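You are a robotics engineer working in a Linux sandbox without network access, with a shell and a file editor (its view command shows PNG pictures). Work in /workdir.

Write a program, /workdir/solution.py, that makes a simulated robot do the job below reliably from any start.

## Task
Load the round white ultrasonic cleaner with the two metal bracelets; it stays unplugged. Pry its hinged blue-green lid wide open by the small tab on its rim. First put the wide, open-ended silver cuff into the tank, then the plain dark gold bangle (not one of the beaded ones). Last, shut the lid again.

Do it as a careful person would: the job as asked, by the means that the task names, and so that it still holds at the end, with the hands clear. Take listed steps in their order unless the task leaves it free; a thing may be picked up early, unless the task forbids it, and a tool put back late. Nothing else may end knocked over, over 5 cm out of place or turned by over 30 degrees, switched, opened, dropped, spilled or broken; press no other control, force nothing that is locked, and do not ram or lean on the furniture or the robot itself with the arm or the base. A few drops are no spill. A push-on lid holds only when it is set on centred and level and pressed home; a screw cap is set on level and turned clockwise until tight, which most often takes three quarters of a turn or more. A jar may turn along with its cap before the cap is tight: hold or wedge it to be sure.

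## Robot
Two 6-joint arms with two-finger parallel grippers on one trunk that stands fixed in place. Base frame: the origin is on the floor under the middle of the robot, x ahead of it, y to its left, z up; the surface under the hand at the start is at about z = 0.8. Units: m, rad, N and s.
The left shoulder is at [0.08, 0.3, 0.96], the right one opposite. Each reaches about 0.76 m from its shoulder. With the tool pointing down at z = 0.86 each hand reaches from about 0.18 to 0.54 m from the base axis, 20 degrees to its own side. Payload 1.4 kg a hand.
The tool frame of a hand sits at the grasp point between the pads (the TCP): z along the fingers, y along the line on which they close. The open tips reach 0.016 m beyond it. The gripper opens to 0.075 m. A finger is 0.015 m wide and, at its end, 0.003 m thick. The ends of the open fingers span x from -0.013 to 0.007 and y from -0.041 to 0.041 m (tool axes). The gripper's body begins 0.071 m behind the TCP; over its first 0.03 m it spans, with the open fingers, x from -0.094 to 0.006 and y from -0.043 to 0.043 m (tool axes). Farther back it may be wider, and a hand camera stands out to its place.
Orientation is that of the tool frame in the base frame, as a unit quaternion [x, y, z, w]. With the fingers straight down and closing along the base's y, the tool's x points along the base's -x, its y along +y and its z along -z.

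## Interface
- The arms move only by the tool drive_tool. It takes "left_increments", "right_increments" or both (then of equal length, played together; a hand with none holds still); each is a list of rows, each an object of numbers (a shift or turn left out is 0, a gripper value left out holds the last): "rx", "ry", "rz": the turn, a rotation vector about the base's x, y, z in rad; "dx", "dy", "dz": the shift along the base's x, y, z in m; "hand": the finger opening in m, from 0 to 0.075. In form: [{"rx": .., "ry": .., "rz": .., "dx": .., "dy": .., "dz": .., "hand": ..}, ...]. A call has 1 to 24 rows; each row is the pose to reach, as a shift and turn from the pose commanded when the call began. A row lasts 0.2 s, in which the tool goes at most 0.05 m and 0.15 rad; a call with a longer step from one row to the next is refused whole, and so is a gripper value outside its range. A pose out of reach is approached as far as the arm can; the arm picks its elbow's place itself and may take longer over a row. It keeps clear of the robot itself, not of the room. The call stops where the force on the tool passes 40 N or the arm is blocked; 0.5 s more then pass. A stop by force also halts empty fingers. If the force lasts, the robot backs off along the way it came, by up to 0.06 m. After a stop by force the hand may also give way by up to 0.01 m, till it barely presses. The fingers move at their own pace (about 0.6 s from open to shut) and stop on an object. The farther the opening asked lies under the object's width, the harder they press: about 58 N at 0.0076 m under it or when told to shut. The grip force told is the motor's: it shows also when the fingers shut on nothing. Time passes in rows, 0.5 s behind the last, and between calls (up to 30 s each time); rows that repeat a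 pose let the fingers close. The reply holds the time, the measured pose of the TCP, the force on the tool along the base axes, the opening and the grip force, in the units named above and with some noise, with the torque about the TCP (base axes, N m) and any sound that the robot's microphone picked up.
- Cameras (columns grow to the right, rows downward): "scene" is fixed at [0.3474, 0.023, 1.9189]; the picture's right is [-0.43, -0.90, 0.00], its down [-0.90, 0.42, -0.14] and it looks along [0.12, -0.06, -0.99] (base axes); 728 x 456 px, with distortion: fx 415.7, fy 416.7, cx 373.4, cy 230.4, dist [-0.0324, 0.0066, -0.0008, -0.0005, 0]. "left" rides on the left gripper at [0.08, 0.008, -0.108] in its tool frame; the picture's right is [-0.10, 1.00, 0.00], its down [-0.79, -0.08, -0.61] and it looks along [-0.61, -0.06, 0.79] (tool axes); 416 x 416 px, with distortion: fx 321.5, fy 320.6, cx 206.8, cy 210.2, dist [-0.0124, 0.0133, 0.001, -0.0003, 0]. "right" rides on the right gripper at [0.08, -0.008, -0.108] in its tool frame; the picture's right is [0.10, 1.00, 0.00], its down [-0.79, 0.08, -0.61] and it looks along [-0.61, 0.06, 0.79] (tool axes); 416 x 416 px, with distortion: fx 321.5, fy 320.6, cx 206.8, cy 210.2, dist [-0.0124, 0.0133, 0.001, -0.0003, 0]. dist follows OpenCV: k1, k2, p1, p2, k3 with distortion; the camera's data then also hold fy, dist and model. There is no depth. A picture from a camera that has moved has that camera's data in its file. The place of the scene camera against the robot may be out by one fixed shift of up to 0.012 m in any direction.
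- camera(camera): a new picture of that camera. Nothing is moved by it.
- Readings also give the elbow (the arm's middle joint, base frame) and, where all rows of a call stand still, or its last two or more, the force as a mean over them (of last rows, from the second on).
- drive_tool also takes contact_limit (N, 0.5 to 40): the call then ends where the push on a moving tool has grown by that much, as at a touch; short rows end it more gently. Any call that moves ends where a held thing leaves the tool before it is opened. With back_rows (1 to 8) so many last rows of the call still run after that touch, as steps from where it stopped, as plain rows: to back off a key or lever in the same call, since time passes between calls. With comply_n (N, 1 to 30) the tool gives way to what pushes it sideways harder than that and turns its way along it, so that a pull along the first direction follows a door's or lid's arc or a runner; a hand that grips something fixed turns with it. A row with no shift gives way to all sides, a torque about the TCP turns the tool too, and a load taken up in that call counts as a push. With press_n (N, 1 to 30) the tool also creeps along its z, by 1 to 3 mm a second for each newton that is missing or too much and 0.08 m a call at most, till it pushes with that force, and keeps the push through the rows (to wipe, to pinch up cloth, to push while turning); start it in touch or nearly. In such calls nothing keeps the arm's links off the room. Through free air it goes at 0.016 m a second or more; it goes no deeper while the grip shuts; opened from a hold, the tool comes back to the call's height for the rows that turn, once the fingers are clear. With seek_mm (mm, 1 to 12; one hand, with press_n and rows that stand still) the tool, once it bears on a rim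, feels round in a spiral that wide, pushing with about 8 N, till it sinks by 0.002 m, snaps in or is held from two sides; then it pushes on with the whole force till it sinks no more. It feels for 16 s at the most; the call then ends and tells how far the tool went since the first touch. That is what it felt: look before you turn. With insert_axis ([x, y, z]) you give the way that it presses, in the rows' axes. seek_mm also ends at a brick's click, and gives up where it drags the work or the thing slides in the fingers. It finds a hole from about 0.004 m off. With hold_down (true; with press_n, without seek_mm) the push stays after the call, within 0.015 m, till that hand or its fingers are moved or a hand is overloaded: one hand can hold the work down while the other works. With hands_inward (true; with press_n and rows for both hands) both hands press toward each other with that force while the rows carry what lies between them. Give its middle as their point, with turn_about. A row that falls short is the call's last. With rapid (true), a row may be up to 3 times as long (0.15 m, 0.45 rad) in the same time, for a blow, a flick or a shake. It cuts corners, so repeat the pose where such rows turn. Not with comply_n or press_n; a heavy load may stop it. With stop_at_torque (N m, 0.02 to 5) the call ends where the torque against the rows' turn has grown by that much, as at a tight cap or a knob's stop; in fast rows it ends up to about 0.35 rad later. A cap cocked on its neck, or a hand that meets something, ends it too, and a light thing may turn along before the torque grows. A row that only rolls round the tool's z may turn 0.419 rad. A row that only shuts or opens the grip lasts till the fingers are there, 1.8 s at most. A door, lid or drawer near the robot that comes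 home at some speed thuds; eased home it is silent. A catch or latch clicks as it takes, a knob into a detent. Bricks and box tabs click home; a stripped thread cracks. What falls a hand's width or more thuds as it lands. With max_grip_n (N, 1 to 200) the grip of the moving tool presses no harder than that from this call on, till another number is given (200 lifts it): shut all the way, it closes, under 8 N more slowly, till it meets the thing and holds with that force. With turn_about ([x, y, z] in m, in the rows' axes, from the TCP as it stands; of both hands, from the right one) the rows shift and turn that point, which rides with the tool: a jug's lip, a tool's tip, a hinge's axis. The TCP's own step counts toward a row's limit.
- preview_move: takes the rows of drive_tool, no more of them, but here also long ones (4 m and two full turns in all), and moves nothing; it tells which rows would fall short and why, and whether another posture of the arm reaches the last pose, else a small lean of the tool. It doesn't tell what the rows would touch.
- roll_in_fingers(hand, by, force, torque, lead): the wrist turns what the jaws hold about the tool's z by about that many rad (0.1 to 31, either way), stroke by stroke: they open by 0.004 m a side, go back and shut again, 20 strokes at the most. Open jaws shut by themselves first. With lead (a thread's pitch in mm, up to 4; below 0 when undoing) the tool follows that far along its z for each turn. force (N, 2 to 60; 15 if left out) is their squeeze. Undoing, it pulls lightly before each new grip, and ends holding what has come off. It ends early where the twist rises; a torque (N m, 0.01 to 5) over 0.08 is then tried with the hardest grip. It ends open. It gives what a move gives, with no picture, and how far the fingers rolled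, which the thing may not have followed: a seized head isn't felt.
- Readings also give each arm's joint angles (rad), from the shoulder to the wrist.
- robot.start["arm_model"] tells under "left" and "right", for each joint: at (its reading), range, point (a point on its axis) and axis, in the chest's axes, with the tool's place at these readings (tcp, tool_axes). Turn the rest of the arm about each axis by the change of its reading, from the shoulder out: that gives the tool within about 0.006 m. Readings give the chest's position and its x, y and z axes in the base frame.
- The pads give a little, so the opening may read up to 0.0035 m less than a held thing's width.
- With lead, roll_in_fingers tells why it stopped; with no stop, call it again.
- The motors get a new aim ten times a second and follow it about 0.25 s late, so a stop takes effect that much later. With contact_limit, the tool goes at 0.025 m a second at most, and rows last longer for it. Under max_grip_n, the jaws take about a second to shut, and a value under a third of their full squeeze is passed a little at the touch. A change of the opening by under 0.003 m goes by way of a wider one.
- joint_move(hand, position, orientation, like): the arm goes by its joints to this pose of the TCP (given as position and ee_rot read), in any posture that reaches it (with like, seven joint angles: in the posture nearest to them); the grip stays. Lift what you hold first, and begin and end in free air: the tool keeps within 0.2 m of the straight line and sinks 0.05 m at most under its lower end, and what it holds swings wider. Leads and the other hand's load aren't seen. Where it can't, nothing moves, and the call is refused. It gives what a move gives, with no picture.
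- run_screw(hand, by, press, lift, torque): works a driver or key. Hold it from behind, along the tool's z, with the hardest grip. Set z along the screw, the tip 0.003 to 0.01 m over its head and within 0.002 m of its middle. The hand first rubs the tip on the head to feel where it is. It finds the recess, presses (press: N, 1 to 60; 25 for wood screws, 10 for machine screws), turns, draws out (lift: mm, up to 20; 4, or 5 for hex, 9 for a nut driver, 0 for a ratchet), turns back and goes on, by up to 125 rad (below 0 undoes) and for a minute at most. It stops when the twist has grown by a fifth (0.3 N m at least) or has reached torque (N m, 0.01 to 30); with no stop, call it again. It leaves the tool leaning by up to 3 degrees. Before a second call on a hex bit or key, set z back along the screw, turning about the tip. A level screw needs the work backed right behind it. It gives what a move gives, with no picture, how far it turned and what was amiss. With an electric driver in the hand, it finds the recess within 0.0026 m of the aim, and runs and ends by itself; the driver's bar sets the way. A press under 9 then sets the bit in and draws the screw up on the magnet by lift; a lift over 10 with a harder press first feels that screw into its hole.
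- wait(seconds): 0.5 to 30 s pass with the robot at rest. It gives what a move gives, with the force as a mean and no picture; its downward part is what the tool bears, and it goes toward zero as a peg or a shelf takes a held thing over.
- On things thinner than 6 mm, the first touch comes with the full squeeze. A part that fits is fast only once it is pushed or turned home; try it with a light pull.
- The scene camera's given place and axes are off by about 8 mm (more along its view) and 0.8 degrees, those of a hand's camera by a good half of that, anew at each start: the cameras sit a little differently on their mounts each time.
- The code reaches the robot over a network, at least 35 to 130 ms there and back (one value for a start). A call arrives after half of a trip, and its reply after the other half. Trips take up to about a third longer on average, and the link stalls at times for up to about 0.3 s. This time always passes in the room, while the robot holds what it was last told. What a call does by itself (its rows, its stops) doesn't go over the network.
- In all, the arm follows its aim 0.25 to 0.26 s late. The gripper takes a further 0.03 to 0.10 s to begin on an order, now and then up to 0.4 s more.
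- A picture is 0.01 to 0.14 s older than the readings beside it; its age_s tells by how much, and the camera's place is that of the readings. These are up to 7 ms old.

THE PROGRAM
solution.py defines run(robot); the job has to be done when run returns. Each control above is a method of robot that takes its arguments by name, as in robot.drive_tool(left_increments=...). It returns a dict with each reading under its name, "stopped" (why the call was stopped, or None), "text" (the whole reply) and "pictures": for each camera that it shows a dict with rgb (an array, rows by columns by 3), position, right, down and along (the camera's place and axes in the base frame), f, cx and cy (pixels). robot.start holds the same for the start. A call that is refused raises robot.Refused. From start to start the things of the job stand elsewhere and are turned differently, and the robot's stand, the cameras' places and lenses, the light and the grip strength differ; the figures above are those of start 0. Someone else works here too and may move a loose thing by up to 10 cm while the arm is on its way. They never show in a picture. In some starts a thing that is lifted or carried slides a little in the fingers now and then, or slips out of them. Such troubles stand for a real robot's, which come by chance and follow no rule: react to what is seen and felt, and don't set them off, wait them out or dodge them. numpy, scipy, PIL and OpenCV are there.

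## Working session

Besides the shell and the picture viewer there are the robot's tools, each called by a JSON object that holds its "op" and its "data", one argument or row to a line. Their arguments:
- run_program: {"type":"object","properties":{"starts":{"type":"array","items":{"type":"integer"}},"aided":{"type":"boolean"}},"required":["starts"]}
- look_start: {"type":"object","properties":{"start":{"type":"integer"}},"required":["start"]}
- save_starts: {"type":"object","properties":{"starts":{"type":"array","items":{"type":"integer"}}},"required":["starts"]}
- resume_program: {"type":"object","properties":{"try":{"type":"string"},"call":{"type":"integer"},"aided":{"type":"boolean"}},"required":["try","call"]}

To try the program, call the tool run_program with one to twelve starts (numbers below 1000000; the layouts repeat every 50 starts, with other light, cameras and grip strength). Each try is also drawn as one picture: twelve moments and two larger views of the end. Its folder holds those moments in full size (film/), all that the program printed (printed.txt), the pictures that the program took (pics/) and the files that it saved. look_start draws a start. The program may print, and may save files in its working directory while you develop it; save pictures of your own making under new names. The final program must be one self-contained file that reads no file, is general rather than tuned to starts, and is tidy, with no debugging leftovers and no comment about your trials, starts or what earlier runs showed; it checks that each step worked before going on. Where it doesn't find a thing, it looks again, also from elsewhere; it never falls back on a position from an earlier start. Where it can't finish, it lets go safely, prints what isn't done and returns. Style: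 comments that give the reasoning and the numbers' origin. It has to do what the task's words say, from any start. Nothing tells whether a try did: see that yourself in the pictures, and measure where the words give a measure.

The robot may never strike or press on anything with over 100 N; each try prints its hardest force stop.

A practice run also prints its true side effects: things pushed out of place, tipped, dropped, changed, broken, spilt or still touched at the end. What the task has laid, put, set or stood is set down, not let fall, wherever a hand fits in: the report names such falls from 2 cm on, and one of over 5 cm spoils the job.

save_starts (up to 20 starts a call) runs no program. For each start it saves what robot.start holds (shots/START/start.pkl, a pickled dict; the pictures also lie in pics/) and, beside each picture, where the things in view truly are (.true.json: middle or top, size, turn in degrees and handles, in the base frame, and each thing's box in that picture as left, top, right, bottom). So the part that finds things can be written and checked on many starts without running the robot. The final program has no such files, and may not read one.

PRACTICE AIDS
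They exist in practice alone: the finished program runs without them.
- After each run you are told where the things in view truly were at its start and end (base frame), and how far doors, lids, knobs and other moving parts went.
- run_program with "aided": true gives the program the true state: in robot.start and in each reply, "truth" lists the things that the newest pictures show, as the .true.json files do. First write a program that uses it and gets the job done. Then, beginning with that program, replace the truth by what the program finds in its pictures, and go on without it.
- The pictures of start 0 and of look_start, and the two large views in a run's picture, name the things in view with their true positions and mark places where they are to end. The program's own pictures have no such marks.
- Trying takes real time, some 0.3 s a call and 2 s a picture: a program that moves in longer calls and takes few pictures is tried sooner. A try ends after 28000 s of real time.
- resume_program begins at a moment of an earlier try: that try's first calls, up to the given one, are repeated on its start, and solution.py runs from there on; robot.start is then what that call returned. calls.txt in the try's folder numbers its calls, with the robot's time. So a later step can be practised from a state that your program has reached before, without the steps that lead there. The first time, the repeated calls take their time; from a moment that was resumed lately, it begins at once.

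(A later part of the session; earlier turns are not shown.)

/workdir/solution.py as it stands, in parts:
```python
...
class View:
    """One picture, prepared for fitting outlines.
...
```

{"op": "run_program", "data": {
  "starts": [23,73,79,22,56,62],
  "aided": true
}}

```text
start 23: the program ran to its end; ended at 161 s after 82 calls; force stops 0; side effects: none; picture: runs/021_start23/film.png
truly, at the start (base frame, m): cleaner lid middle [0.609, 0.05, 0.916], turned to -0.0 degrees (shut 0.0, open 100.0); silver cuff middle [0.504, -0.206, 0.812], turned -23.0 degrees; gold bangle middle [0.442, 0.202, 0.806], turned 152.0 degrees; cleaner start key middle [0.509, 0.05, 0.854], slid to -0.0 (shut 0.0, open 0.002); ultrasonic cleaner middle [0.593, 0.05, 0.855], turned -90.0 degrees; plain brass bar middle [0.695, 0.43, 0.803], turned -90.0 degrees; flower brooch middle [0.722, 0.245, 0.81], turned -90.0 degrees; repair tray middle [0.75, 0.25, 0.807], turned -90.0 degrees; flower glass bead middle [0.794, -0.246, 0.808], turned 18.0 degrees; flat oval glass bead middle [0.805, -0.275, 0.807], turned -38.0 degrees; bronze coin bead middle [0.814, -0.235, 0.806], turned -115.0 degrees; faceted crystal bead middle [0.821, -0.279, 0.809], turned -100.0 degrees; sponge middle [0.74, 0.57, 0.816]; ultrasonic cleaner cord middle [0.771, 0.067, 0.818]; packet of two rings middle [0.836, -0.361, 0.817], turned -138.0 degrees
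truly, at the end (base frame, m): cleaner lid middle [0.609, 0.05, 0.916], turned to -0.0 degrees (shut 0.0, open 100.0)
truly, parts that move: cleaner lid turns from 0 (shut) to 100 (open) degrees: -0 at the start, -0 to 95.5 on the way, -0 at the end; cleaner start key slides from 0 (shut) to 2 (open) mm: -0 at the start, -0 to -0 on the way, -0 at the end
L0 L95 L95 t0.118 L95 t0.253 L0 Both bracelets are in the tank and the lid is shut.

start 73: the program ran to its end; ended at 162 s after 82 calls; force stops 0; side effects: none; picture: runs/021_start73/film.png
truly, at the start (base frame, m): cleaner lid middle [0.609, 0.05, 0.916], turned to -0.0 degrees (shut 0.0, open 100.0); silver cuff middle [0.504, -0.206, 0.812], turned -23.0 degrees; gold bangle middle [0.442, 0.202, 0.806], turned 152.0 degrees; cleaner start key middle [0.509, 0.05, 0.854], slid to -0.0 (shut 0.0, open 0.002); ultrasonic cleaner middle [0.593, 0.05, 0.855], turned -90.0 degrees; plain brass bar middle [0.695, 0.43, 0.803], turned -90.0 degrees; flower brooch middle [0.722, 0.245, 0.81], turned -90.0 degrees; repair tray middle [0.75, 0.25, 0.807], turned -90.0 degrees; flat oval glass bead middle [0.805, -0.275, 0.807], turned -38.0 degrees; bronze coin bead middle [0.814, -0.235, 0.806], turned -115.0 degrees; faceted crystal bead middle [0.821, -0.279, 0.809], turned -100.0 degrees; ultrasonic cleaner cord middle [0.771, 0.067, 0.818]; sponge middle [0.74, 0.57, 0.816]; packet of two rings middle [0.836, -0.361, 0.817], turned -138.0 degrees
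truly, at the end (base frame, m): cleaner lid middle [0.609, 0.05, 0.916], turned to -0.0 degrees (shut 0.0, open 100.0)
truly, parts that move: cleaner lid turns from 0 (shut) to 100 (open) degrees: -0 at the start, -0 to 95.3 on the way, -0 at the end; cleaner start key slides from 0 (shut) to 2 (open) mm: -0 at the start, -0 to -0 on the way, -0 at the end
L0 L96 L96 t0.111 L96 t0.255 L0 Both bracelets are in the tank and the lid is shut.

start 79: the program ran to its end; ended at 158 s after 82 calls; force stops 0; side effects: none; picture: runs/021_start79/film.png
truly, at the start (base frame, m): cleaner lid middle [0.609, -0.05, 0.916], turned to -0.0 degrees (shut 0.0, open 100.0); silver cuff middle [0.452, -0.223, 0.812], turned -82.0 degrees; gold bangle middle [0.575, 0.087, 0.806], turned -112.0 degrees; cleaner start key middle [0.509, -0.05, 0.854], slid to -0.0 (shut 0.0, open 0.002); plain brass bar middle [0.695, 0.33, 0.803], turned -90.0 degrees; ultrasonic cleaner middle [0.593, -0.05, 0.855], turned -90.0 degrees; flower brooch middle [0.722, 0.145, 0.81], turned -90.0 degrees; sponge middle [0.74, 0.47, 0.816]; repair tray middle [0.75, 0.15, 0.807], turned -90.0 degrees; flat oval glass bead middle [0.805, -0.375, 0.807], turned -38.0 degrees; bronze coin bead middle [0.814, -0.335, 0.806], turned -115.0 degrees; faceted crystal bead middle [0.821, -0.379, 0.809], turned -100.0 degrees
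truly, at the end (base frame, m): cleaner lid middle [0.609, -0.05, 0.916], turned to -0.0 degrees (shut 0.0, open 100.0); silver cuff middle [0.626, -0.053, 0.867], turned -67.0 degrees; gold bangle middle [0.617, -0.062, 0.873], turned -123.0 degrees
truly, parts that move: cleaner lid turns from 0 (shut) to 100 (open) degrees: -0 at the start, -0 to 94.2 on the way, -0 at the end; cleaner start key slides from 0 (shut) to 2 (open) mm: -0 at the start, -0 to -0 on the way, -0 at the end
L0 L96 L96 t0.137 L96 t0.276 L0 Both bracelets are in the tank and the lid is shut.

start 22: the program ran to its end; ended at 157 s after 85 calls; force stops 0; side effects: none; picture: runs/021_start22/film.png
truly, at the start (base frame, m): cleaner lid middle [0.559, 0.0, 0.916], turned to -0.0 degrees (shut 0.0, open 100.0); silver cuff middle [0.584, -0.239, 0.812], turned 106.0 degrees; gold bangle middle [0.557, 0.279, 0.806], turned 4.0 degrees; plain brass bar middle [0.645, 0.38, 0.803], turned -90.0 degrees; flower brooch middle [0.672, 0.195, 0.81], turned -90.0 degrees; cleaner start key middle [0.459, 0.0, 0.854], slid to -0.0 (shut 0.0, open 0.002); repair tray middle [0.7, 0.2, 0.807], turned -90.0 degrees; ultrasonic cleaner middle [0.543, 0.0, 0.855], turned -90.0 degrees; flower glass bead middle [0.744, -0.296, 0.808], turned 18.0 degrees; foil glass bead middle [0.747, -0.282, 0.809], turned -98.0 degrees; flat oval glass bead middle [0.755, -0.325, 0.807], turned -38.0 degrees; heart bead middle [0.756, -0.269, 0.806], turned -82.0 degrees; sponge middle [0.69, 0.52, 0.816]; bronze coin bead middle [0.764, -0.285, 0.806], turned -115.0 degrees; small heart bead middle [0.767, -0.299, 0.809], turned -20.0 degrees; faceted crystal bead middle [0.771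, -0.329, 0.809], turned -100.0 degrees
truly, at the end (base frame, m): cleaner lid middle [0.559, 0.0, 0.916], turned to -0.0 degrees (shut 0.0, open 100.0)
truly, parts that move: cleaner lid turns from 0 (shut) to 100 (open) degrees: -0 at the start, -0 to 94.3 on the way, -0 at the end; cleaner start key slides from 0 (shut) to 2 (open) mm: -0 at the start, -0 to -0 on the way, -0 at the end
L0 L95 L95 t0.090 L95 t0.274 L0 Both bracelets are in the tank and the lid is shut.

start 56: the program ran to its end; ended at 168 s after 85 calls; force stops 0; side effects: none; picture: runs/021_start56/film.png
truly, at the start (base frame, m): cleaner lid middle [0.609, 0.0, 0.916], turned to -0.0 degrees (shut 0.0, open 100.0); silver cuff middle [0.495, -0.266, 0.812], turned 14.0 degrees; gold bangle middle [0.633, 0.187, 0.806], turned -175.0 degrees; plain brass bar middle [0.695, 0.38, 0.803], turned -90.0 degrees; cleaner start key middle [0.509, 0.0, 0.854], slid to -0.0 (shut 0.0, open 0.002); flower brooch middle [0.722, 0.195, 0.81], turned -90.0 degrees; ultrasonic cleaner middle [0.593, 0.0, 0.855], turned -90.0 degrees; repair tray middle [0.75, 0.2, 0.807], turned -90.0 degrees; flower glass bead middle [0.794, -0.296, 0.808], turned 18.0 degrees; foil glass bead middle [0.797, -0.282, 0.809], turned -98.0 degrees; sponge middle [0.74, 0.52, 0.816]; flat oval glass bead middle [0.805, -0.325, 0.807], turned -38.0 degrees; heart bead middle [0.806, -0.269, 0.806], turned -82.0 degrees; bronze coin bead middle [0.814, -0.285, 0.806], turned -115.0 degrees; small heart bead middle [0.817, -0.299, 0.809], turned -20.0 degrees; faceted crystal bead middle [0.821, -0.329, 0.809], turned -100.0 degrees
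truly, at the end (base frame, m): cleaner lid middle [0.61, 0.0, 0.916], turned to -0.0 degrees (shut 0.0, open 100.0); silver cuff middle [0.618, 0.018, 0.867], turned 45.0 degrees; gold bangle middle [0.615, -0.007, 0.877], turned 167.0 degrees
truly, parts that move: cleaner lid turns from 0 (shut) to 100 (open) degrees: -0 at the start, -0 to 96.4 on the way, -0 at the end; cleaner start key slides from 0 (shut) to 2 (open) mm: -0 at the start, -0 to -0 on the way, -0 at the end
L0 L95 L95 t0.075 L95 t0.234 L0 Both bracelets are in the tank and the lid is shut.

start 62: the program ran to its end; ended at 175 s after 93 calls; force stops 0; side effects: none; picture: runs/021_start62/film.png
truly, at the start (base frame, m): cleaner lid middle [0.609, 0.0, 0.916], turned to -0.0 degrees (shut 0.0, open 100.0); silver cuff middle [0.577, -0.295, 0.812], turned 18.0 degrees; gold bangle middle [0.529, 0.274, 0.806], turned -143.0 degrees; cleaner start key middle [0.509, 0.0, 0.854], slid to -0.0 (shut 0.0, open 0.002); plain brass bar middle [0.695, 0.38, 0.803], turned -90.0 degrees; flower brooch middle [0.722, 0.195, 0.81], turned -90.0 degrees; ultrasonic cleaner middle [0.593, 0.0, 0.855], turned -90.0 degrees; repair tray middle [0.75, 0.2, 0.807], turned -90.0 degrees; flower glass bead middle [0.794, -0.296, 0.808], turned 18.0 degrees; foil glass bead middle [0.797, -0.282, 0.809], turned -98.0 degrees; flat oval glass bead middle [0.805, -0.325, 0.807], turned -38.0 degrees; sponge middle [0.74, 0.52, 0.816]; heart bead middle [0.806, -0.269, 0.806], turned -82.0 degrees; bronze coin bead middle [0.814, -0.285, 0.806], turned -115.0 degrees; small heart bead middle [0.817, -0.299, 0.809], turned -20.0 degrees; faceted crystal bead middle [0.821, -0.329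, 0.809], turned -100.0 degrees
truly, at the end (base frame, m): cleaner lid middle [0.609, 0.0, 0.916], turned to -0.0 degrees (shut 0.0, open 100.0)
truly, parts that move: cleaner lid turns from 0 (shut) to 100 (open) degrees: -0 at the start, -0 to 97.1 on the way, -0 at the end; cleaner start key slides from 0 (shut) to 2 (open) mm: -0 at the start, -0 to -0 on the way, -0 at the end
L0 L97 L97 t0.088 L97 t0.232 !! 87 ['heard: thud']
L0 Both bracelets are in the tank and the lid is shut.
```

```bash
cd /workdir/dev; python3 audit.py '021_*'
```

```text
22 [ 8 13 67] [ 3 -4 78] mv0 sG4/1/t2 sR0/-2/t4 gG6/2/t4 gR1/-5/t8 dz -5.0 c0.77 b0.88 m1.03 l1.13 l1.5,2.2 r4.2,2.8
23 [20  4 67] [ 10 -11  78] mv0 sG4/2/t5 sR2/-8/t19 gG6/6/t10 gR5/-15/t14 dz -5.0 c0.82 b1.03 m1.12 l1.15 l1.5,-0.8 r0.6,-2.2
56 [ 8 18 67] [ 5 -7 77] mv1 sG4/1/t2 sR2/-6/t14 gG4/3/t4 gR6/-17/t18 dz -11.0 c0.89 b0.9 m1.11 l1.09 l-1.1,0.2 r-2.8,-3.4
62 [10 18 67] [  4 -10  76] mv0 sG3/1/t3 sR1/-5/t12 gG9/2/t3 sR0/0/t0 dz -12.0 c0.81 b0.93 m1.07 l1.12 r0.7,-0.7 l-3.2,2.
73 [22  4 67] [13 -7 78] mv0 sG3/3/t6 sR2/-9/t23 gG5/8/t14 gR7/-16/t17 dz -8.0 c0.89 b0.99 m1.16 l1.22 l2.,-0.3 r-0.3,-3.3
79 [17 -3 67] [  8 -12  73] mv0 sG1/1/t2 sR1/-5/t10 gG2/3/t4 gR5/-24/t23 dz -8.0 c0.84 b0.91 m1.06 l1.15 r-2.1,1.5 l-0.9,-2.9
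```

```bash
cd /workdir/dev; cp ../solution.py /tmp/good_dev.py; cat >> ../solution.py <<'E'
_vi = View.__init__
def _blank(self, picture, eye=None, axes=None, zoom=1):
    if zoom == 2: picture = dict(picture, rgb=np.full_like(picture['rgb'], 128))
    _vi(self, picture, eye, axes, zoom)
View.__init__ = _blank
E
```

```text
(no output)
```

{"op": "run_program", "data": {
  "starts": [52,69],
  "aided": true
}}

```text
start 52: the program ran to its end; ended at 392 s after 187 calls; force stops 0; side effects: none; picture: runs/022_start52/film.png
truly, at the start (base frame, m): cleaner lid middle [0.509, 0.05, 0.916], turned to -0.0 degrees (shut 0.0, open 100.0); silver cuff middle [0.366, -0.157, 0.812], turned -147.0 degrees; gold bangle middle [0.364, 0.19, 0.806], turned -30.0 degrees; flower brooch middle [0.622, 0.245, 0.81], turned -90.0 degrees; plain brass bar middle [0.595, 0.43, 0.803], turned -90.0 degrees; cleaner start key middle [0.409, 0.05, 0.854], slid to -0.0 (shut 0.0, open 0.002); repair tray middle [0.65, 0.25, 0.807], turned -90.0 degrees; ultrasonic cleaner middle [0.493, 0.05, 0.855], turned -90.0 degrees; head pin middle [0.689, -0.25, 0.814], turned 100.0 degrees; flower glass bead middle [0.694, -0.246, 0.808], turned 18.0 degrees; foil glass bead middle [0.697, -0.232, 0.809], turned -98.0 degrees; flat oval glass bead middle [0.705, -0.275, 0.807], turned -38.0 degrees; bronze coin bead middle [0.714, -0.235, 0.806], turned -115.0 degrees; faceted crystal bead middle [0.721, -0.279, 0.809], turned -100.0 degrees; small heart bead middle [0.717, -0.249, 0.809], turned -20.0 degrees; spiral bead middle [0.726, -0.237, 0.806], turned -90.0 degrees
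truly, at the end (base frame, m): cleaner lid middle [0.601, 0.05, 1.0], turned to 94.3 degrees (shut 0.0, open 100.0); silver cuff middle [0.366, -0.157, 0.812], turned -147.0 degrees; cleaner tank top [0.51, 0.05, 0.855], turned -90.0 degrees; gold bangle middle [0.364, 0.19, 0.806], turned -30.0 degrees; plain brass bar middle [0.595, 0.43, 0.803], turned -90.0 degrees
truly, parts that move: cleaner lid turns from 0 (shut) to 100 (open) degrees: -0 at the start, -0 to 94.3 on the way, 94.3 at the end; cleaner start key slides from 0 (shut) to 2 (open) mm: -0 at the start, -0 to -0 on the way, -0 at the end
L0 Looking again: the left hand cannot reach [0.45 0.24 0.97].
L0 Looking again: the left hand cannot reach [0.45 0.23 0.97].
L0 L94 Looking again: the silver cuff is not where it was seen.
L92 Looking again: the silver cuff is not where it was seen.
L94 Looking again: the silver cuff is nowhere to be seen.
L95 Looking again: the silver cuff is nowhere to be seen.
L93 Looking again: the silver cuff is nowhere to be seen.
L92 Looking again: the silver cuff is nowhere to be seen.
L94 Looking again: the silver cuff is nowhere to be seen.
L93 Looking again: the silver cuff is nowhere to be seen.
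L94 Giving up: eight attempts failed. Not done: put the silver cuff in, put the gold bangle in, shut the lid.

start 69: the program ran to its end; ended at 250 s after 102 calls; force stops 0; side effects: none; picture: runs/022_start69/film.png
truly, at the start (base frame, m): cleaner lid middle [0.609, -0.05, 0.916], turned to -0.0 degrees (shut 0.0, open 100.0); silver cuff middle [0.589, -0.196, 0.812], turned 4.0 degrees; gold bangle middle [0.622, 0.141, 0.806], turned -144.0 degrees; cleaner start key middle [0.509, -0.05, 0.854], slid to -0.0 (shut 0.0, open 0.002); plain brass bar middle [0.695, 0.33, 0.803], turned -90.0 degrees; ultrasonic cleaner middle [0.593, -0.05, 0.855], turned -90.0 degrees; flower brooch middle [0.722, 0.145, 0.81], turned -90.0 degrees; sponge middle [0.74, 0.47, 0.816]; repair tray middle [0.75, 0.15, 0.807], turned -90.0 degrees; flower glass bead middle [0.794, -0.346, 0.808], turned 18.0 degrees; foil glass bead middle [0.797, -0.332, 0.809], turned -98.0 degrees; heart bead middle [0.806, -0.319, 0.806], turned -82.0 degrees; flat oval glass bead middle [0.805, -0.375, 0.807], turned -38.0 degrees; bronze coin bead middle [0.814, -0.335, 0.806], turned -115.0 degrees; small heart bead middle [0.817, -0.349, 0.809], turned -20.0 degrees; faceted crystal bead middle [0.821, -0.379, 0.809], turned -100.0 degrees
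truly, at the end (base frame, m): cleaner lid middle [0.703, -0.05, 1.0], turned to 96.0 degrees (shut 0.0, open 100.0); silver cuff middle [0.589, -0.196, 0.812], turned 4.0 degrees; cleaner tank top [0.61, -0.05, 0.855], turned -90.0 degrees; gold bangle middle [0.622, 0.141, 0.806], turned -144.0 degrees
truly, parts that move: cleaner lid turns from 0 (shut) to 100 (open) degrees: -0 at the start, -0 to 96 on the way, 96 at the end; cleaner start key slides from 0 (shut) to 2 (open) mm: -0 at the start, -0 to -0 on the way, -0 at the end
L0 L54 Looking again: the cleaner is not where it was seen.
L54 Looking again: the cleaner is not where it was seen.
L56 Looking again: the cleaner is not where it was seen.
L54 Looking again: the cleaner is not where it was seen.
L55 Looking again: the cleaner is not where it was seen.
L53 Looking again: the cleaner is not where it was seen.
L54 Looking again: the cleaner is not where it was seen.
L52 Giving up: eight attempts failed. Not done: open the lid, put the silver cuff in, put the gold bangle in, shut the lid.
```

```bash
cd /workdir/dev; cat build.sh; sh build.sh; wc -l p*.py; cat p1_see.py
```

```text
cd /workdir/dev; cat p1_see.py p2_arm.py p3_job.py > ../solution.py; [ "$1" = final ] || cat p9_dev.py >> ../solution.py; python3 -m py_compile ../solution.py
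  374 p1_see.py
  259 p2_arm.py
   78 p3_draft.py
  408 p3_job.py
  296 p3_old.py
   53 p9_dev.py
   16 pnp.py
 1484 total
"""Load the ultrasonic cleaner: pry the lid open, put in cuff and bangle, shut the lid.

The fixed camera tells where things are to about 2 cm, and the arms' readings are off by up
to 1.5 cm, while the lid's tab stands out by only 2 cm. So each contact is aimed with the
hand's own camera, from close by and in the posture of the contact: the known outline of the
thing is fitted to the picture's edges, which gives its place against the fingertips.

Lengths are in m and angles in degrees, unless said otherwise.
"""
from collections import namedtuple
from itertools import combinations

import cv2
import numpy as np
from scipy.ndimage import maximum_filter
from scipy.spatial.transform import Rotation

# ------------------------------------------------------------------------------ the things
# Sizes were measured by fitting the outlines below to pictures taken from many sides.
BENCH = 0.80

# The cleaner's frame: origin on the bench under the tank's middle, x toward the hinge.
BODY_R, TANK_R = 0.0765, 0.064
FLOOR_Z, BAND_Z, RIM_Z, LID_Z = 0.055, 0.0985, 0.110, 0.1115
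HINGE = np.array([0.085, 0, 0.115])
TAB = ([-0.097, -0.020, 0.1115], [-0.0725, 0.020, 0.1185])      # boxes: low and high corner
KNUCKLE = ([0.075, -0.019, 0.1115], [0.090, 0.019, 0.119])
CONSOLE = ([-0.1215, -0.053, 0.0005], [-0.0735, 0.053, 0.052])  # carries the start key
KEY, KEY_R = np.array([-0.100, 0, 0.0555]), 0.0085
DISPLAY = [(-0.1215, y, z) for y, z in
           ((-0.025, 0.0235), (0.025, 0.0235), (0.025, 0.041), (-0.025, 0.041))]
TAB_END = HINGE[0] - TAB[0][0]                                  # from the hinge

# A bracelet lying flat: radius in the middle of its wall, height, and half the angle of its
# gap (rad). Its frame has the origin under its middle and x through the gap.
Bracelet = namedtuple("Bracelet", "name radius height gap")
CUFF = Bracelet("silver cuff", 0.0267, 0.024, 0.53)
BANGLE = Bracelet("gold bangle", 0.0307, 0.0135, 0.0)

TIP = np.array([0, 0, 0.016])  # the fingertips in the tool frame
UP = np.array([0.0, 0, 1])

Fit = namedtuple("Fit", "score rot pos")


class Trouble(Exception):
    """A step cannot be finished."""


# -------------------------------------------------------------------------------- geometry
def unit(v):
    return np.asarray(v, float) / np.linalg.norm(v)


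def turn(vector):
    """Rotation matrix of a rotation vector (rad)."""
    return cv2.Rodrigues(np.asarray(vector, float))[0]


def turn_vector(rot):
    return Rotation.from_matrix(rot).as_rotvec()


def yawed(angle):
    return turn(UP * np.radians(angle))


def bearing(v):
    return np.degrees(np.arctan2(v[1], v[0]))


def level(angle):
    """The level unit vector of that bearing."""
    return yawed(angle)[:, 0]


def wrapped(angle):
    return (angle + 180) % 360 - 180


def lid_frame(angle):
    """Turn and shift that take the shut lid to this opening, in the cleaner's frame."""
    rot = turn([0, np.radians(angle), 0])
    return rot, HINGE - rot @ HINGE


# -------------------------------------------------------------------------------- outlines
# An outline is a function of the eye's place in the thing's frame. It gives the edges seen
# from there as rows of a point and the edge's direction at that point.
NO_EDGES = np.zeros((0, 6))


def line(a, b, step):
    a, b = np.asarray(a, float), np.asarray(b, float)
    n = max(1, round(np.linalg.norm(b - a) / step))
    return np.c_[a + np.outer((np.arange(n) + 0.5) / n, b - a), np.tile(unit(b - a), (n, 1))]


def circle(radius, z, n, gap=0.0):
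    a = gap + (np.arange(n) + 0.5) / n * 2 * (np.pi - gap)
    c, s = np.cos(a), np.sin(a)
    return np.c_[radius * c, radius * s, np.full(n, z), -s, c, np.zeros(n)]


def moved(edges, rot, pos):
    return np.c_[edges[:, :3] @ rot.T + pos, edges[:, 3:] @ rot.T]


def box_contour(box, eye, step, rounding=0.002):
    """The contour of a rounded box: the edges between a seen and an unseen face."""
    core = np.array(box) + [[rounding], [-rounding]]
    seen = np.array([eye < core[0], eye > core[1]])
    edges = [NO_EDGES]
    for i, j in ((0, 1), (1, 2), (2, 0)):
        for u, v in ((0, 0), (0, 1), (1, 0), (1, 1)):
            if seen[u, i] != seen[v, j]:
                ends = core.copy()
                ends[:, i], ends[:, j] = core[u, i], core[v, j]
                out = unit(np.cross(ends[1] - ends[0], eye - ends[0]))
                out *= np.sign(out @ (ends[0] - core.mean(0)))
                edges.append(line(*(ends + rounding * out), step))
    return np.vstack(edges)


def flanks(radius, low, high, eye, step, gap=0.0):
    """The two upright contour lines of a cylinder."""
    edges, distance = [NO_EDGES], np.hypot(*eye[:2])
    for side in (-1, 1) if distance > radius else ():
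        a = np.arctan2(eye[1], eye[0]) + side * np.arccos(radius / distance)
        if np.cos(a) <= np.cos(gap):
            foot = radius * level(np.degrees(a))
            edges.append(line(foot + low * UP, foot + high * UP, step))
    return np.vstack(edges)


def behind_box(edges, box, eye):
    core = np.array(box) + [[0.002], [-0.002]]  # shrunk, or it would hide its own contour
    cuts = (core[:, None] - edges[:, :3]) / (eye - edges[:, :3] + 1e-12)
    return np.maximum(cuts.min(0).max(1), 0) < cuts.max(0).min(1)


def behind_wall(edges, radius, height, eye, gap=0.0):
    """Which edges an upright round wall hides."""
    points = edges[:, :3]
    ray = eye - points
    a = (ray[:, :2] ** 2).sum(1) + 1e-12
    b = (points[:, :2] * ray[:, :2]).sum(1)
    root = b * b - a * ((points[:, :2] ** 2).sum(1) - radius ** 2)
    hidden = np.zeros(len(edges), bool)
    for side in (-1, 1):
        along = (side * np.sqrt(np.abs(root)) - b) / a
        x, y, z = (points + along[:, None] * ray).T
        hidden |= (root > 0) & (along > 0) & (z > 0) & (z < height) & (abs(np.arctan2(y, x)) >= gap)
    return hidden


def bracelet_outline(kind):
    radius, height, gap = kind.radius, kind.height, kind.gap

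    def outline(eye):
        rims = np.vstack([circle(radius, z, 48, gap) for z in (0, height)])
        # The wall is 1.4 mm thick at its rims and bulges between them. The near half shows
        # its outer face, the far half its inner one.
        near = rims[:, :2] @ eye[:2] > radius ** 2
        rims[:, :2] *= 1 + np.where(near, 0.0007, -0.0007)[:, None] / radius
        edges = [rims, flanks(radius + 0.0018, 0.002, height - 0.002, eye, 0.003, gap)]
        for end in (-gap, gap) if gap else ():
            foot = radius * level(np.degrees(end))
            edges.append(line(foot + 0.001 * UP, foot + (height - 0.001) * UP, 0.003))
        edges = np.vstack(edges)
        return edges[~behind_wall(edges, radius, height, eye, 1.04 * gap)]
    return outline


def lid_outline(angle):
    rot, pos = lid_frame(angle)
    disc = circle(BODY_R + 0.0005, LID_Z, 80)
    disc = disc[abs(disc[:, 1]) > 0.021]  # tab and knuckle cover the rest

    def outline(eye):
        eye = rot.T @ (eye - pos)
        edges = np.vstack([disc, box_contour(TAB, eye, 0.003), box_contour(KNUCKLE, eye, 0.01)])
        return moved(edges[~behind_box(edges, TAB, eye)], rot, pos)
    return outline


def cleaner_outline(angle):
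    """The cleaner with its lid at that angle; with None, the lid is left out."""
    def outline(eye):
        edges = [box_contour(CONSOLE, eye, 0.005, 0.005), flanks(BODY_R, 0.02, BAND_Z, eye, 0.008),
                 moved(circle(KEY_R, 0, 10), np.eye(3), KEY), circle(BODY_R, BAND_Z, 32)]
        if eye[0] < -0.16 and eye[2] < 0.4:  # from in front, not from high above
            edges += [line(DISPLAY[i - 1], DISPLAY[i], 0.007) for i in range(4)]
        if eye[2] > 0.15:  # the tank's mouth also shows through the shut lid
            edges.append(circle(TANK_R, RIM_Z, 32 if angle == 0 else 72))
        if angle != 0:
            edges.append(circle(BODY_R, RIM_Z, 40))
        if angle is not None:
            edges.append(lid_outline(angle)(eye))
        edges = np.vstack(edges)
        hidden = behind_wall(edges, BODY_R - 0.004, RIM_Z - 0.003, eye)
        return edges[~hidden & ~behind_box(edges, CONSOLE, eye)]
    return outline


def mouth_outline(angle):
    """What a hand over the tank sees of the cleaner: its rim and its lid."""
    def outline(eye):
        edges = cleaner_outline(angle)(eye)
        return edges[(edges[:, 2] > BAND_Z) & (edges[:, 2] < HINGE[2] + 0.11)]
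    return outline


def fingers_outline(opening):
    """The ends of both fingers in the tool frame (mm; y counts from the pad's face)."""
    strokes = ([(5, 2.5, 14), (5, 3.6, 10), (5, 7.1, -10), (5, 15.1, -30)],
               [(4, 0.1, 15.7), (-2, 0, 15.5), (-5, -0.5, 14), (-13, -0.5, 1)],
               [(5, 0.4, 16), (5, 0.7, 16), (5, 1.0, 16), (5, 1.3, 16), (5, 1.6, 16)])
    edges = np.vstack([line(a, b, 2) for s in strokes for a, b in zip(s, s[1:])])
    edges[:, :3] = edges[:, :3] / 1000 + [0, opening / 2, 0]
    both = np.vstack([edges, edges * [1, -1, 1, 1, -1, 1]])
    return lambda eye: both


# -------------------------------------------------------------------------------- pictures
class View:
    """One picture, prepared for fitting outlines.

    A score is the mean agreement of an outline with the picture's edges: about 1 on sharp
    edges of the right direction, and about 0 on plain ground as well as in clutter.
    """

    def __init__(self, picture, eye=None, axes=None, zoom=1):
        self.eye = np.array(picture["position"], float) if eye is None else eye
        self.axes = np.array([picture[k] for k in ("right", "down", "along")]) if axes is None else axes
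        lens = np.array([[picture["f"], 0, picture["cx"]],
                         [0, picture.get("fy", picture["f"]), picture["cy"]], [0, 0, 1]])
        self.lens = np.array([[zoom, 0, (zoom - 1) / 2], [0, zoom, (zoom - 1) / 2], [0, 0, 1]]) @ lens
        rows, columns = picture["rgb"].shape[:2]
        maps = cv2.initUndistortRectifyMap(lens, np.array(picture.get("dist", [0] * 5), float), None,
                                           self.lens, (columns * zoom, rows * zoom), cv2.CV_32FC1)
        self.rgb = cv2.remap(picture["rgb"], *maps, cv2.INTER_CUBIC, borderMode=cv2.BORDER_REPLICATE)

        # Logarithms make the edges independent of exposure and colour cast; the 30 keeps the
        # grain of dark parts small.
        log = cv2.GaussianBlur(np.log(self.rgb.astype("f4") + 30), (0, 0), 1.0)
        red, green, blue = cv2.split(log)
        self.tones = np.dstack([log.mean(2), 2 * (green - red), 1.5 * (green - blue)])
        gx, gy = cv2.Sobel(self.tones, -1, 1, 0) / 8, cv2.Sobel(self.tones, -1, 0, 1) / 8
        # An edge is kept as its doubled direction, so that it doesn't matter which side is the
        # brighter. Slopes under 2 % a pixel fade out as grain, strong ones all count alike.
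        energy = cv2.GaussianBlur((gx * gx + gy * gy).sum(2), (0, 0), 2.0) + 0.02 ** 2
        edges = np.dstack([(gx * gx - gy * gy).sum(2), 2 * (gx * gy).sum(2)]) / energy[..., None]
        self.edges = edges / np.sqrt(np.maximum(np.linalg.norm(edges, axis=2, keepdims=True), 1))
        self.free = np.ones(self.rgb.shape[:2], np.uint8)
        self.blurred = {}

    def hide(self, points):
        """Leave out the part of the picture that the hull of these points covers."""
        hull = cv2.convexHull(self.project(points).astype(np.int32))
        cv2.fillConvexPoly(self.free, hull, 0)
        cv2.polylines(self.free, [hull], True, 0, 8)
        self.edges *= self.free[..., None]
        self.blurred = {}

    def project(self, points):
        q = (points - self.eye) @ (self.lens @ self.axes).T
        return q[..., :2] / np.maximum(q[..., 2:], 1e-3)

    @staticmethod
    def sample(image, pixels):
        flat = np.clip(pixels, -9, 9999).astype("f4").reshape(-1, pixels.shape[-2], 2)
        return cv2.remap(image, flat, None, cv2.INTER_LINEAR).reshape(pixels.shape[:-1] + image.shape[2:])

    def trace(self, points, directions):
        """Where edges lie in the picture, and their normals there."""
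        pixels = self.project(points)
        d = self.project(points + 1e-4 * directions) - pixels
        return pixels, d[..., ::-1] * [1, -1] / (np.linalg.norm(d, axis=-1, keepdims=True) + 1e-12)

    def support(self, pixels, normals, blur=0):
        if blur not in self.blurred:
            self.blurred[blur] = cv2.GaussianBlur(self.edges, (0, 0), blur) if blur else self.edges
        found = self.sample(self.blurred[blur], pixels)
        nx, ny = normals[..., 0], normals[..., 1]
        return found[..., 0] * (nx * nx - ny * ny) + found[..., 1] * 2 * nx * ny

    def placed(self, outline, rot, pos):
        edges = moved(outline(rot.T @ (self.eye - pos)), rot, pos)
        return edges[:, :3], edges[:, 3:]

    def score(self, outline, rot, pos, blur=0):
        pixels, normals = self.trace(*self.placed(outline, rot, pos))
        # A small visible part matches too easily, so it can't earn the full score.
        count = max(self.sample(self.free, pixels).sum(), 0.5 * len(pixels))
        return self.support(pixels, normals, blur).sum() / count

    def refine(self, outline, rot, pos, spread, sway, reaches=(8, 6, 5, 4, 3, 3, 2, 2, 2), about=None):
        """Draw the outline onto the nearest edges, which are sought within fewer and fewer pixels.

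        Spread and sway tell how far it is likely to be shifted and turned from the pose `about`.
        """
        rot0, pos0 = about or (rot, pos)
        doubt = np.r_[spread * np.ones(3), np.radians(sway) * np.ones(3)]
        for reach in reaches:
            points, directions = self.placed(outline, rot, pos)
            pixels, normals = self.trace(points, directions)
            steps = np.arange(-2 * reach, 2 * reach + 0.1, 0.5)
            found = self.support(pixels[:, None] + steps[:, None] * normals[:, None], normals[:, None])
            found = found * np.exp(-0.5 * (steps / (1.5 * reach)) ** 2)
            miss = steps[found.argmax(1)]
            weight = np.clip(found.max(1), 0, 1) ** 2 / (1 + (miss / (0.6 * reach)) ** 2)
            slope = np.stack([((self.project(points + 1e-5 * a) - pixels) * normals).sum(1) / 1e-5
                              for a in np.eye(3)], 1)
            slope = np.c_[slope, np.cross(points - pos, slope)]
            hold = (1.5 * reach / doubt) ** 2
            strayed = np.r_[pos - pos0, turn_vector(rot @ rot0.T)]
            step = np.linalg.solve(slope.T @ (slope * weight[:, None]) + np.diag(hold),
                                   slope.T @ (weight * miss) - hold * strayed)
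            rot, pos = turn(step[3:]) @ rot, pos + step[:3]
        return Fit(self.score(outline, rot, pos), rot, pos)

    def fit(self, outline, rot, pos, spread, sway):
        """The best pose near a guess: scatter poses over blurred edges, then refine the best few."""
        dice = np.random.default_rng(0)
        points, directions = self.placed(outline, rot, pos)
        thin = 1 + len(points) // 130
        middle = points.mean(0)
        points, directions = points[::thin] - middle, directions[::thin]
        turns, places = np.eye(3)[None], middle[None]
        for copies, shift, swing, blur in ((16000, 1.0, 1.0, 7), (20, 0.2, 0.4, 5), (15, 0.1, 0.3, 3)):
            noise = dice.normal(size=(2, copies * len(places), 3))
            swings = Rotation.from_rotvec(noise[0] * np.radians(sway) * swing).as_matrix()
            turns = swings @ turns.repeat(copies, 0)
            places = places.repeat(copies, 0) + noise[1] * spread * shift
            across = turns.transpose(0, 2, 1)
            pixels, normals = self.trace(points @ across + places[:, None], directions @ across)
            best = np.argsort(-self.support(pixels, normals, blur).mean(1))[:300]
            turns, places, pixels = turns[best], places[best], pixels[best]
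        picks = []
        for i in range(len(places)):
            if len(picks) < 10 and all(np.linalg.norm(pixels[i] - pixels[j], axis=1).mean() > 5 for j in picks):
                picks.append(i)
        return best_of(self.refine(outline, turns[i] @ rot, places[i] + turns[i] @ (pos - middle),
                                   spread, sway, about=(rot, pos)) for i in picks)

    def scan(self, edges, step, count):
        """The places on the bench, within the arms' reach, where these round edges match best."""
        x, y = np.meshgrid(np.arange(0.26, 0.78, step), np.arange(-0.55, 0.55, step), indexing="ij")
        grid = np.dstack([x, y, np.full_like(x, BENCH)])
        blur = 0.4 * step * self.lens[0, 0] / (self.eye[2] - BENCH)  # bridges the grid's gaps
        scores = np.array([self.support(*self.trace(row[:, None] + edges[:, :3], edges[:, 3:]), blur).mean(1)
                           for row in grid])
        peaks = (scores == maximum_filter(scores, round(0.045 / step))) & (scores > 0.1)
        return grid[peaks][np.argsort(-scores[peaks])[:count]]

    def tone(self, points):
        """Brightness, green over red and green over blue at these points, as logarithms.

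        They count from the white bench, which makes up the picture's brightest quarter.
        """
        tones = self.tones[::8, ::8].reshape(-1, 3)
        bench = np.median(tones[tones[:, 0] >= np.percentile(tones[:, 0], 75)], axis=0)
        return self.sample(self.tones, self.project(points)) - bench


def best_of(fits):
    return max(fits, key=lambda fit: fit.score)


def best_yaw(view, outline, rot, pos, step, blur=0):
    """The turn of a thing about its own upright axis that suits the picture best."""
    return max((rot @ yawed(a) for a in np.arange(0, 360, step)),
               key=lambda r: view.score(outline, r, pos, blur))
```

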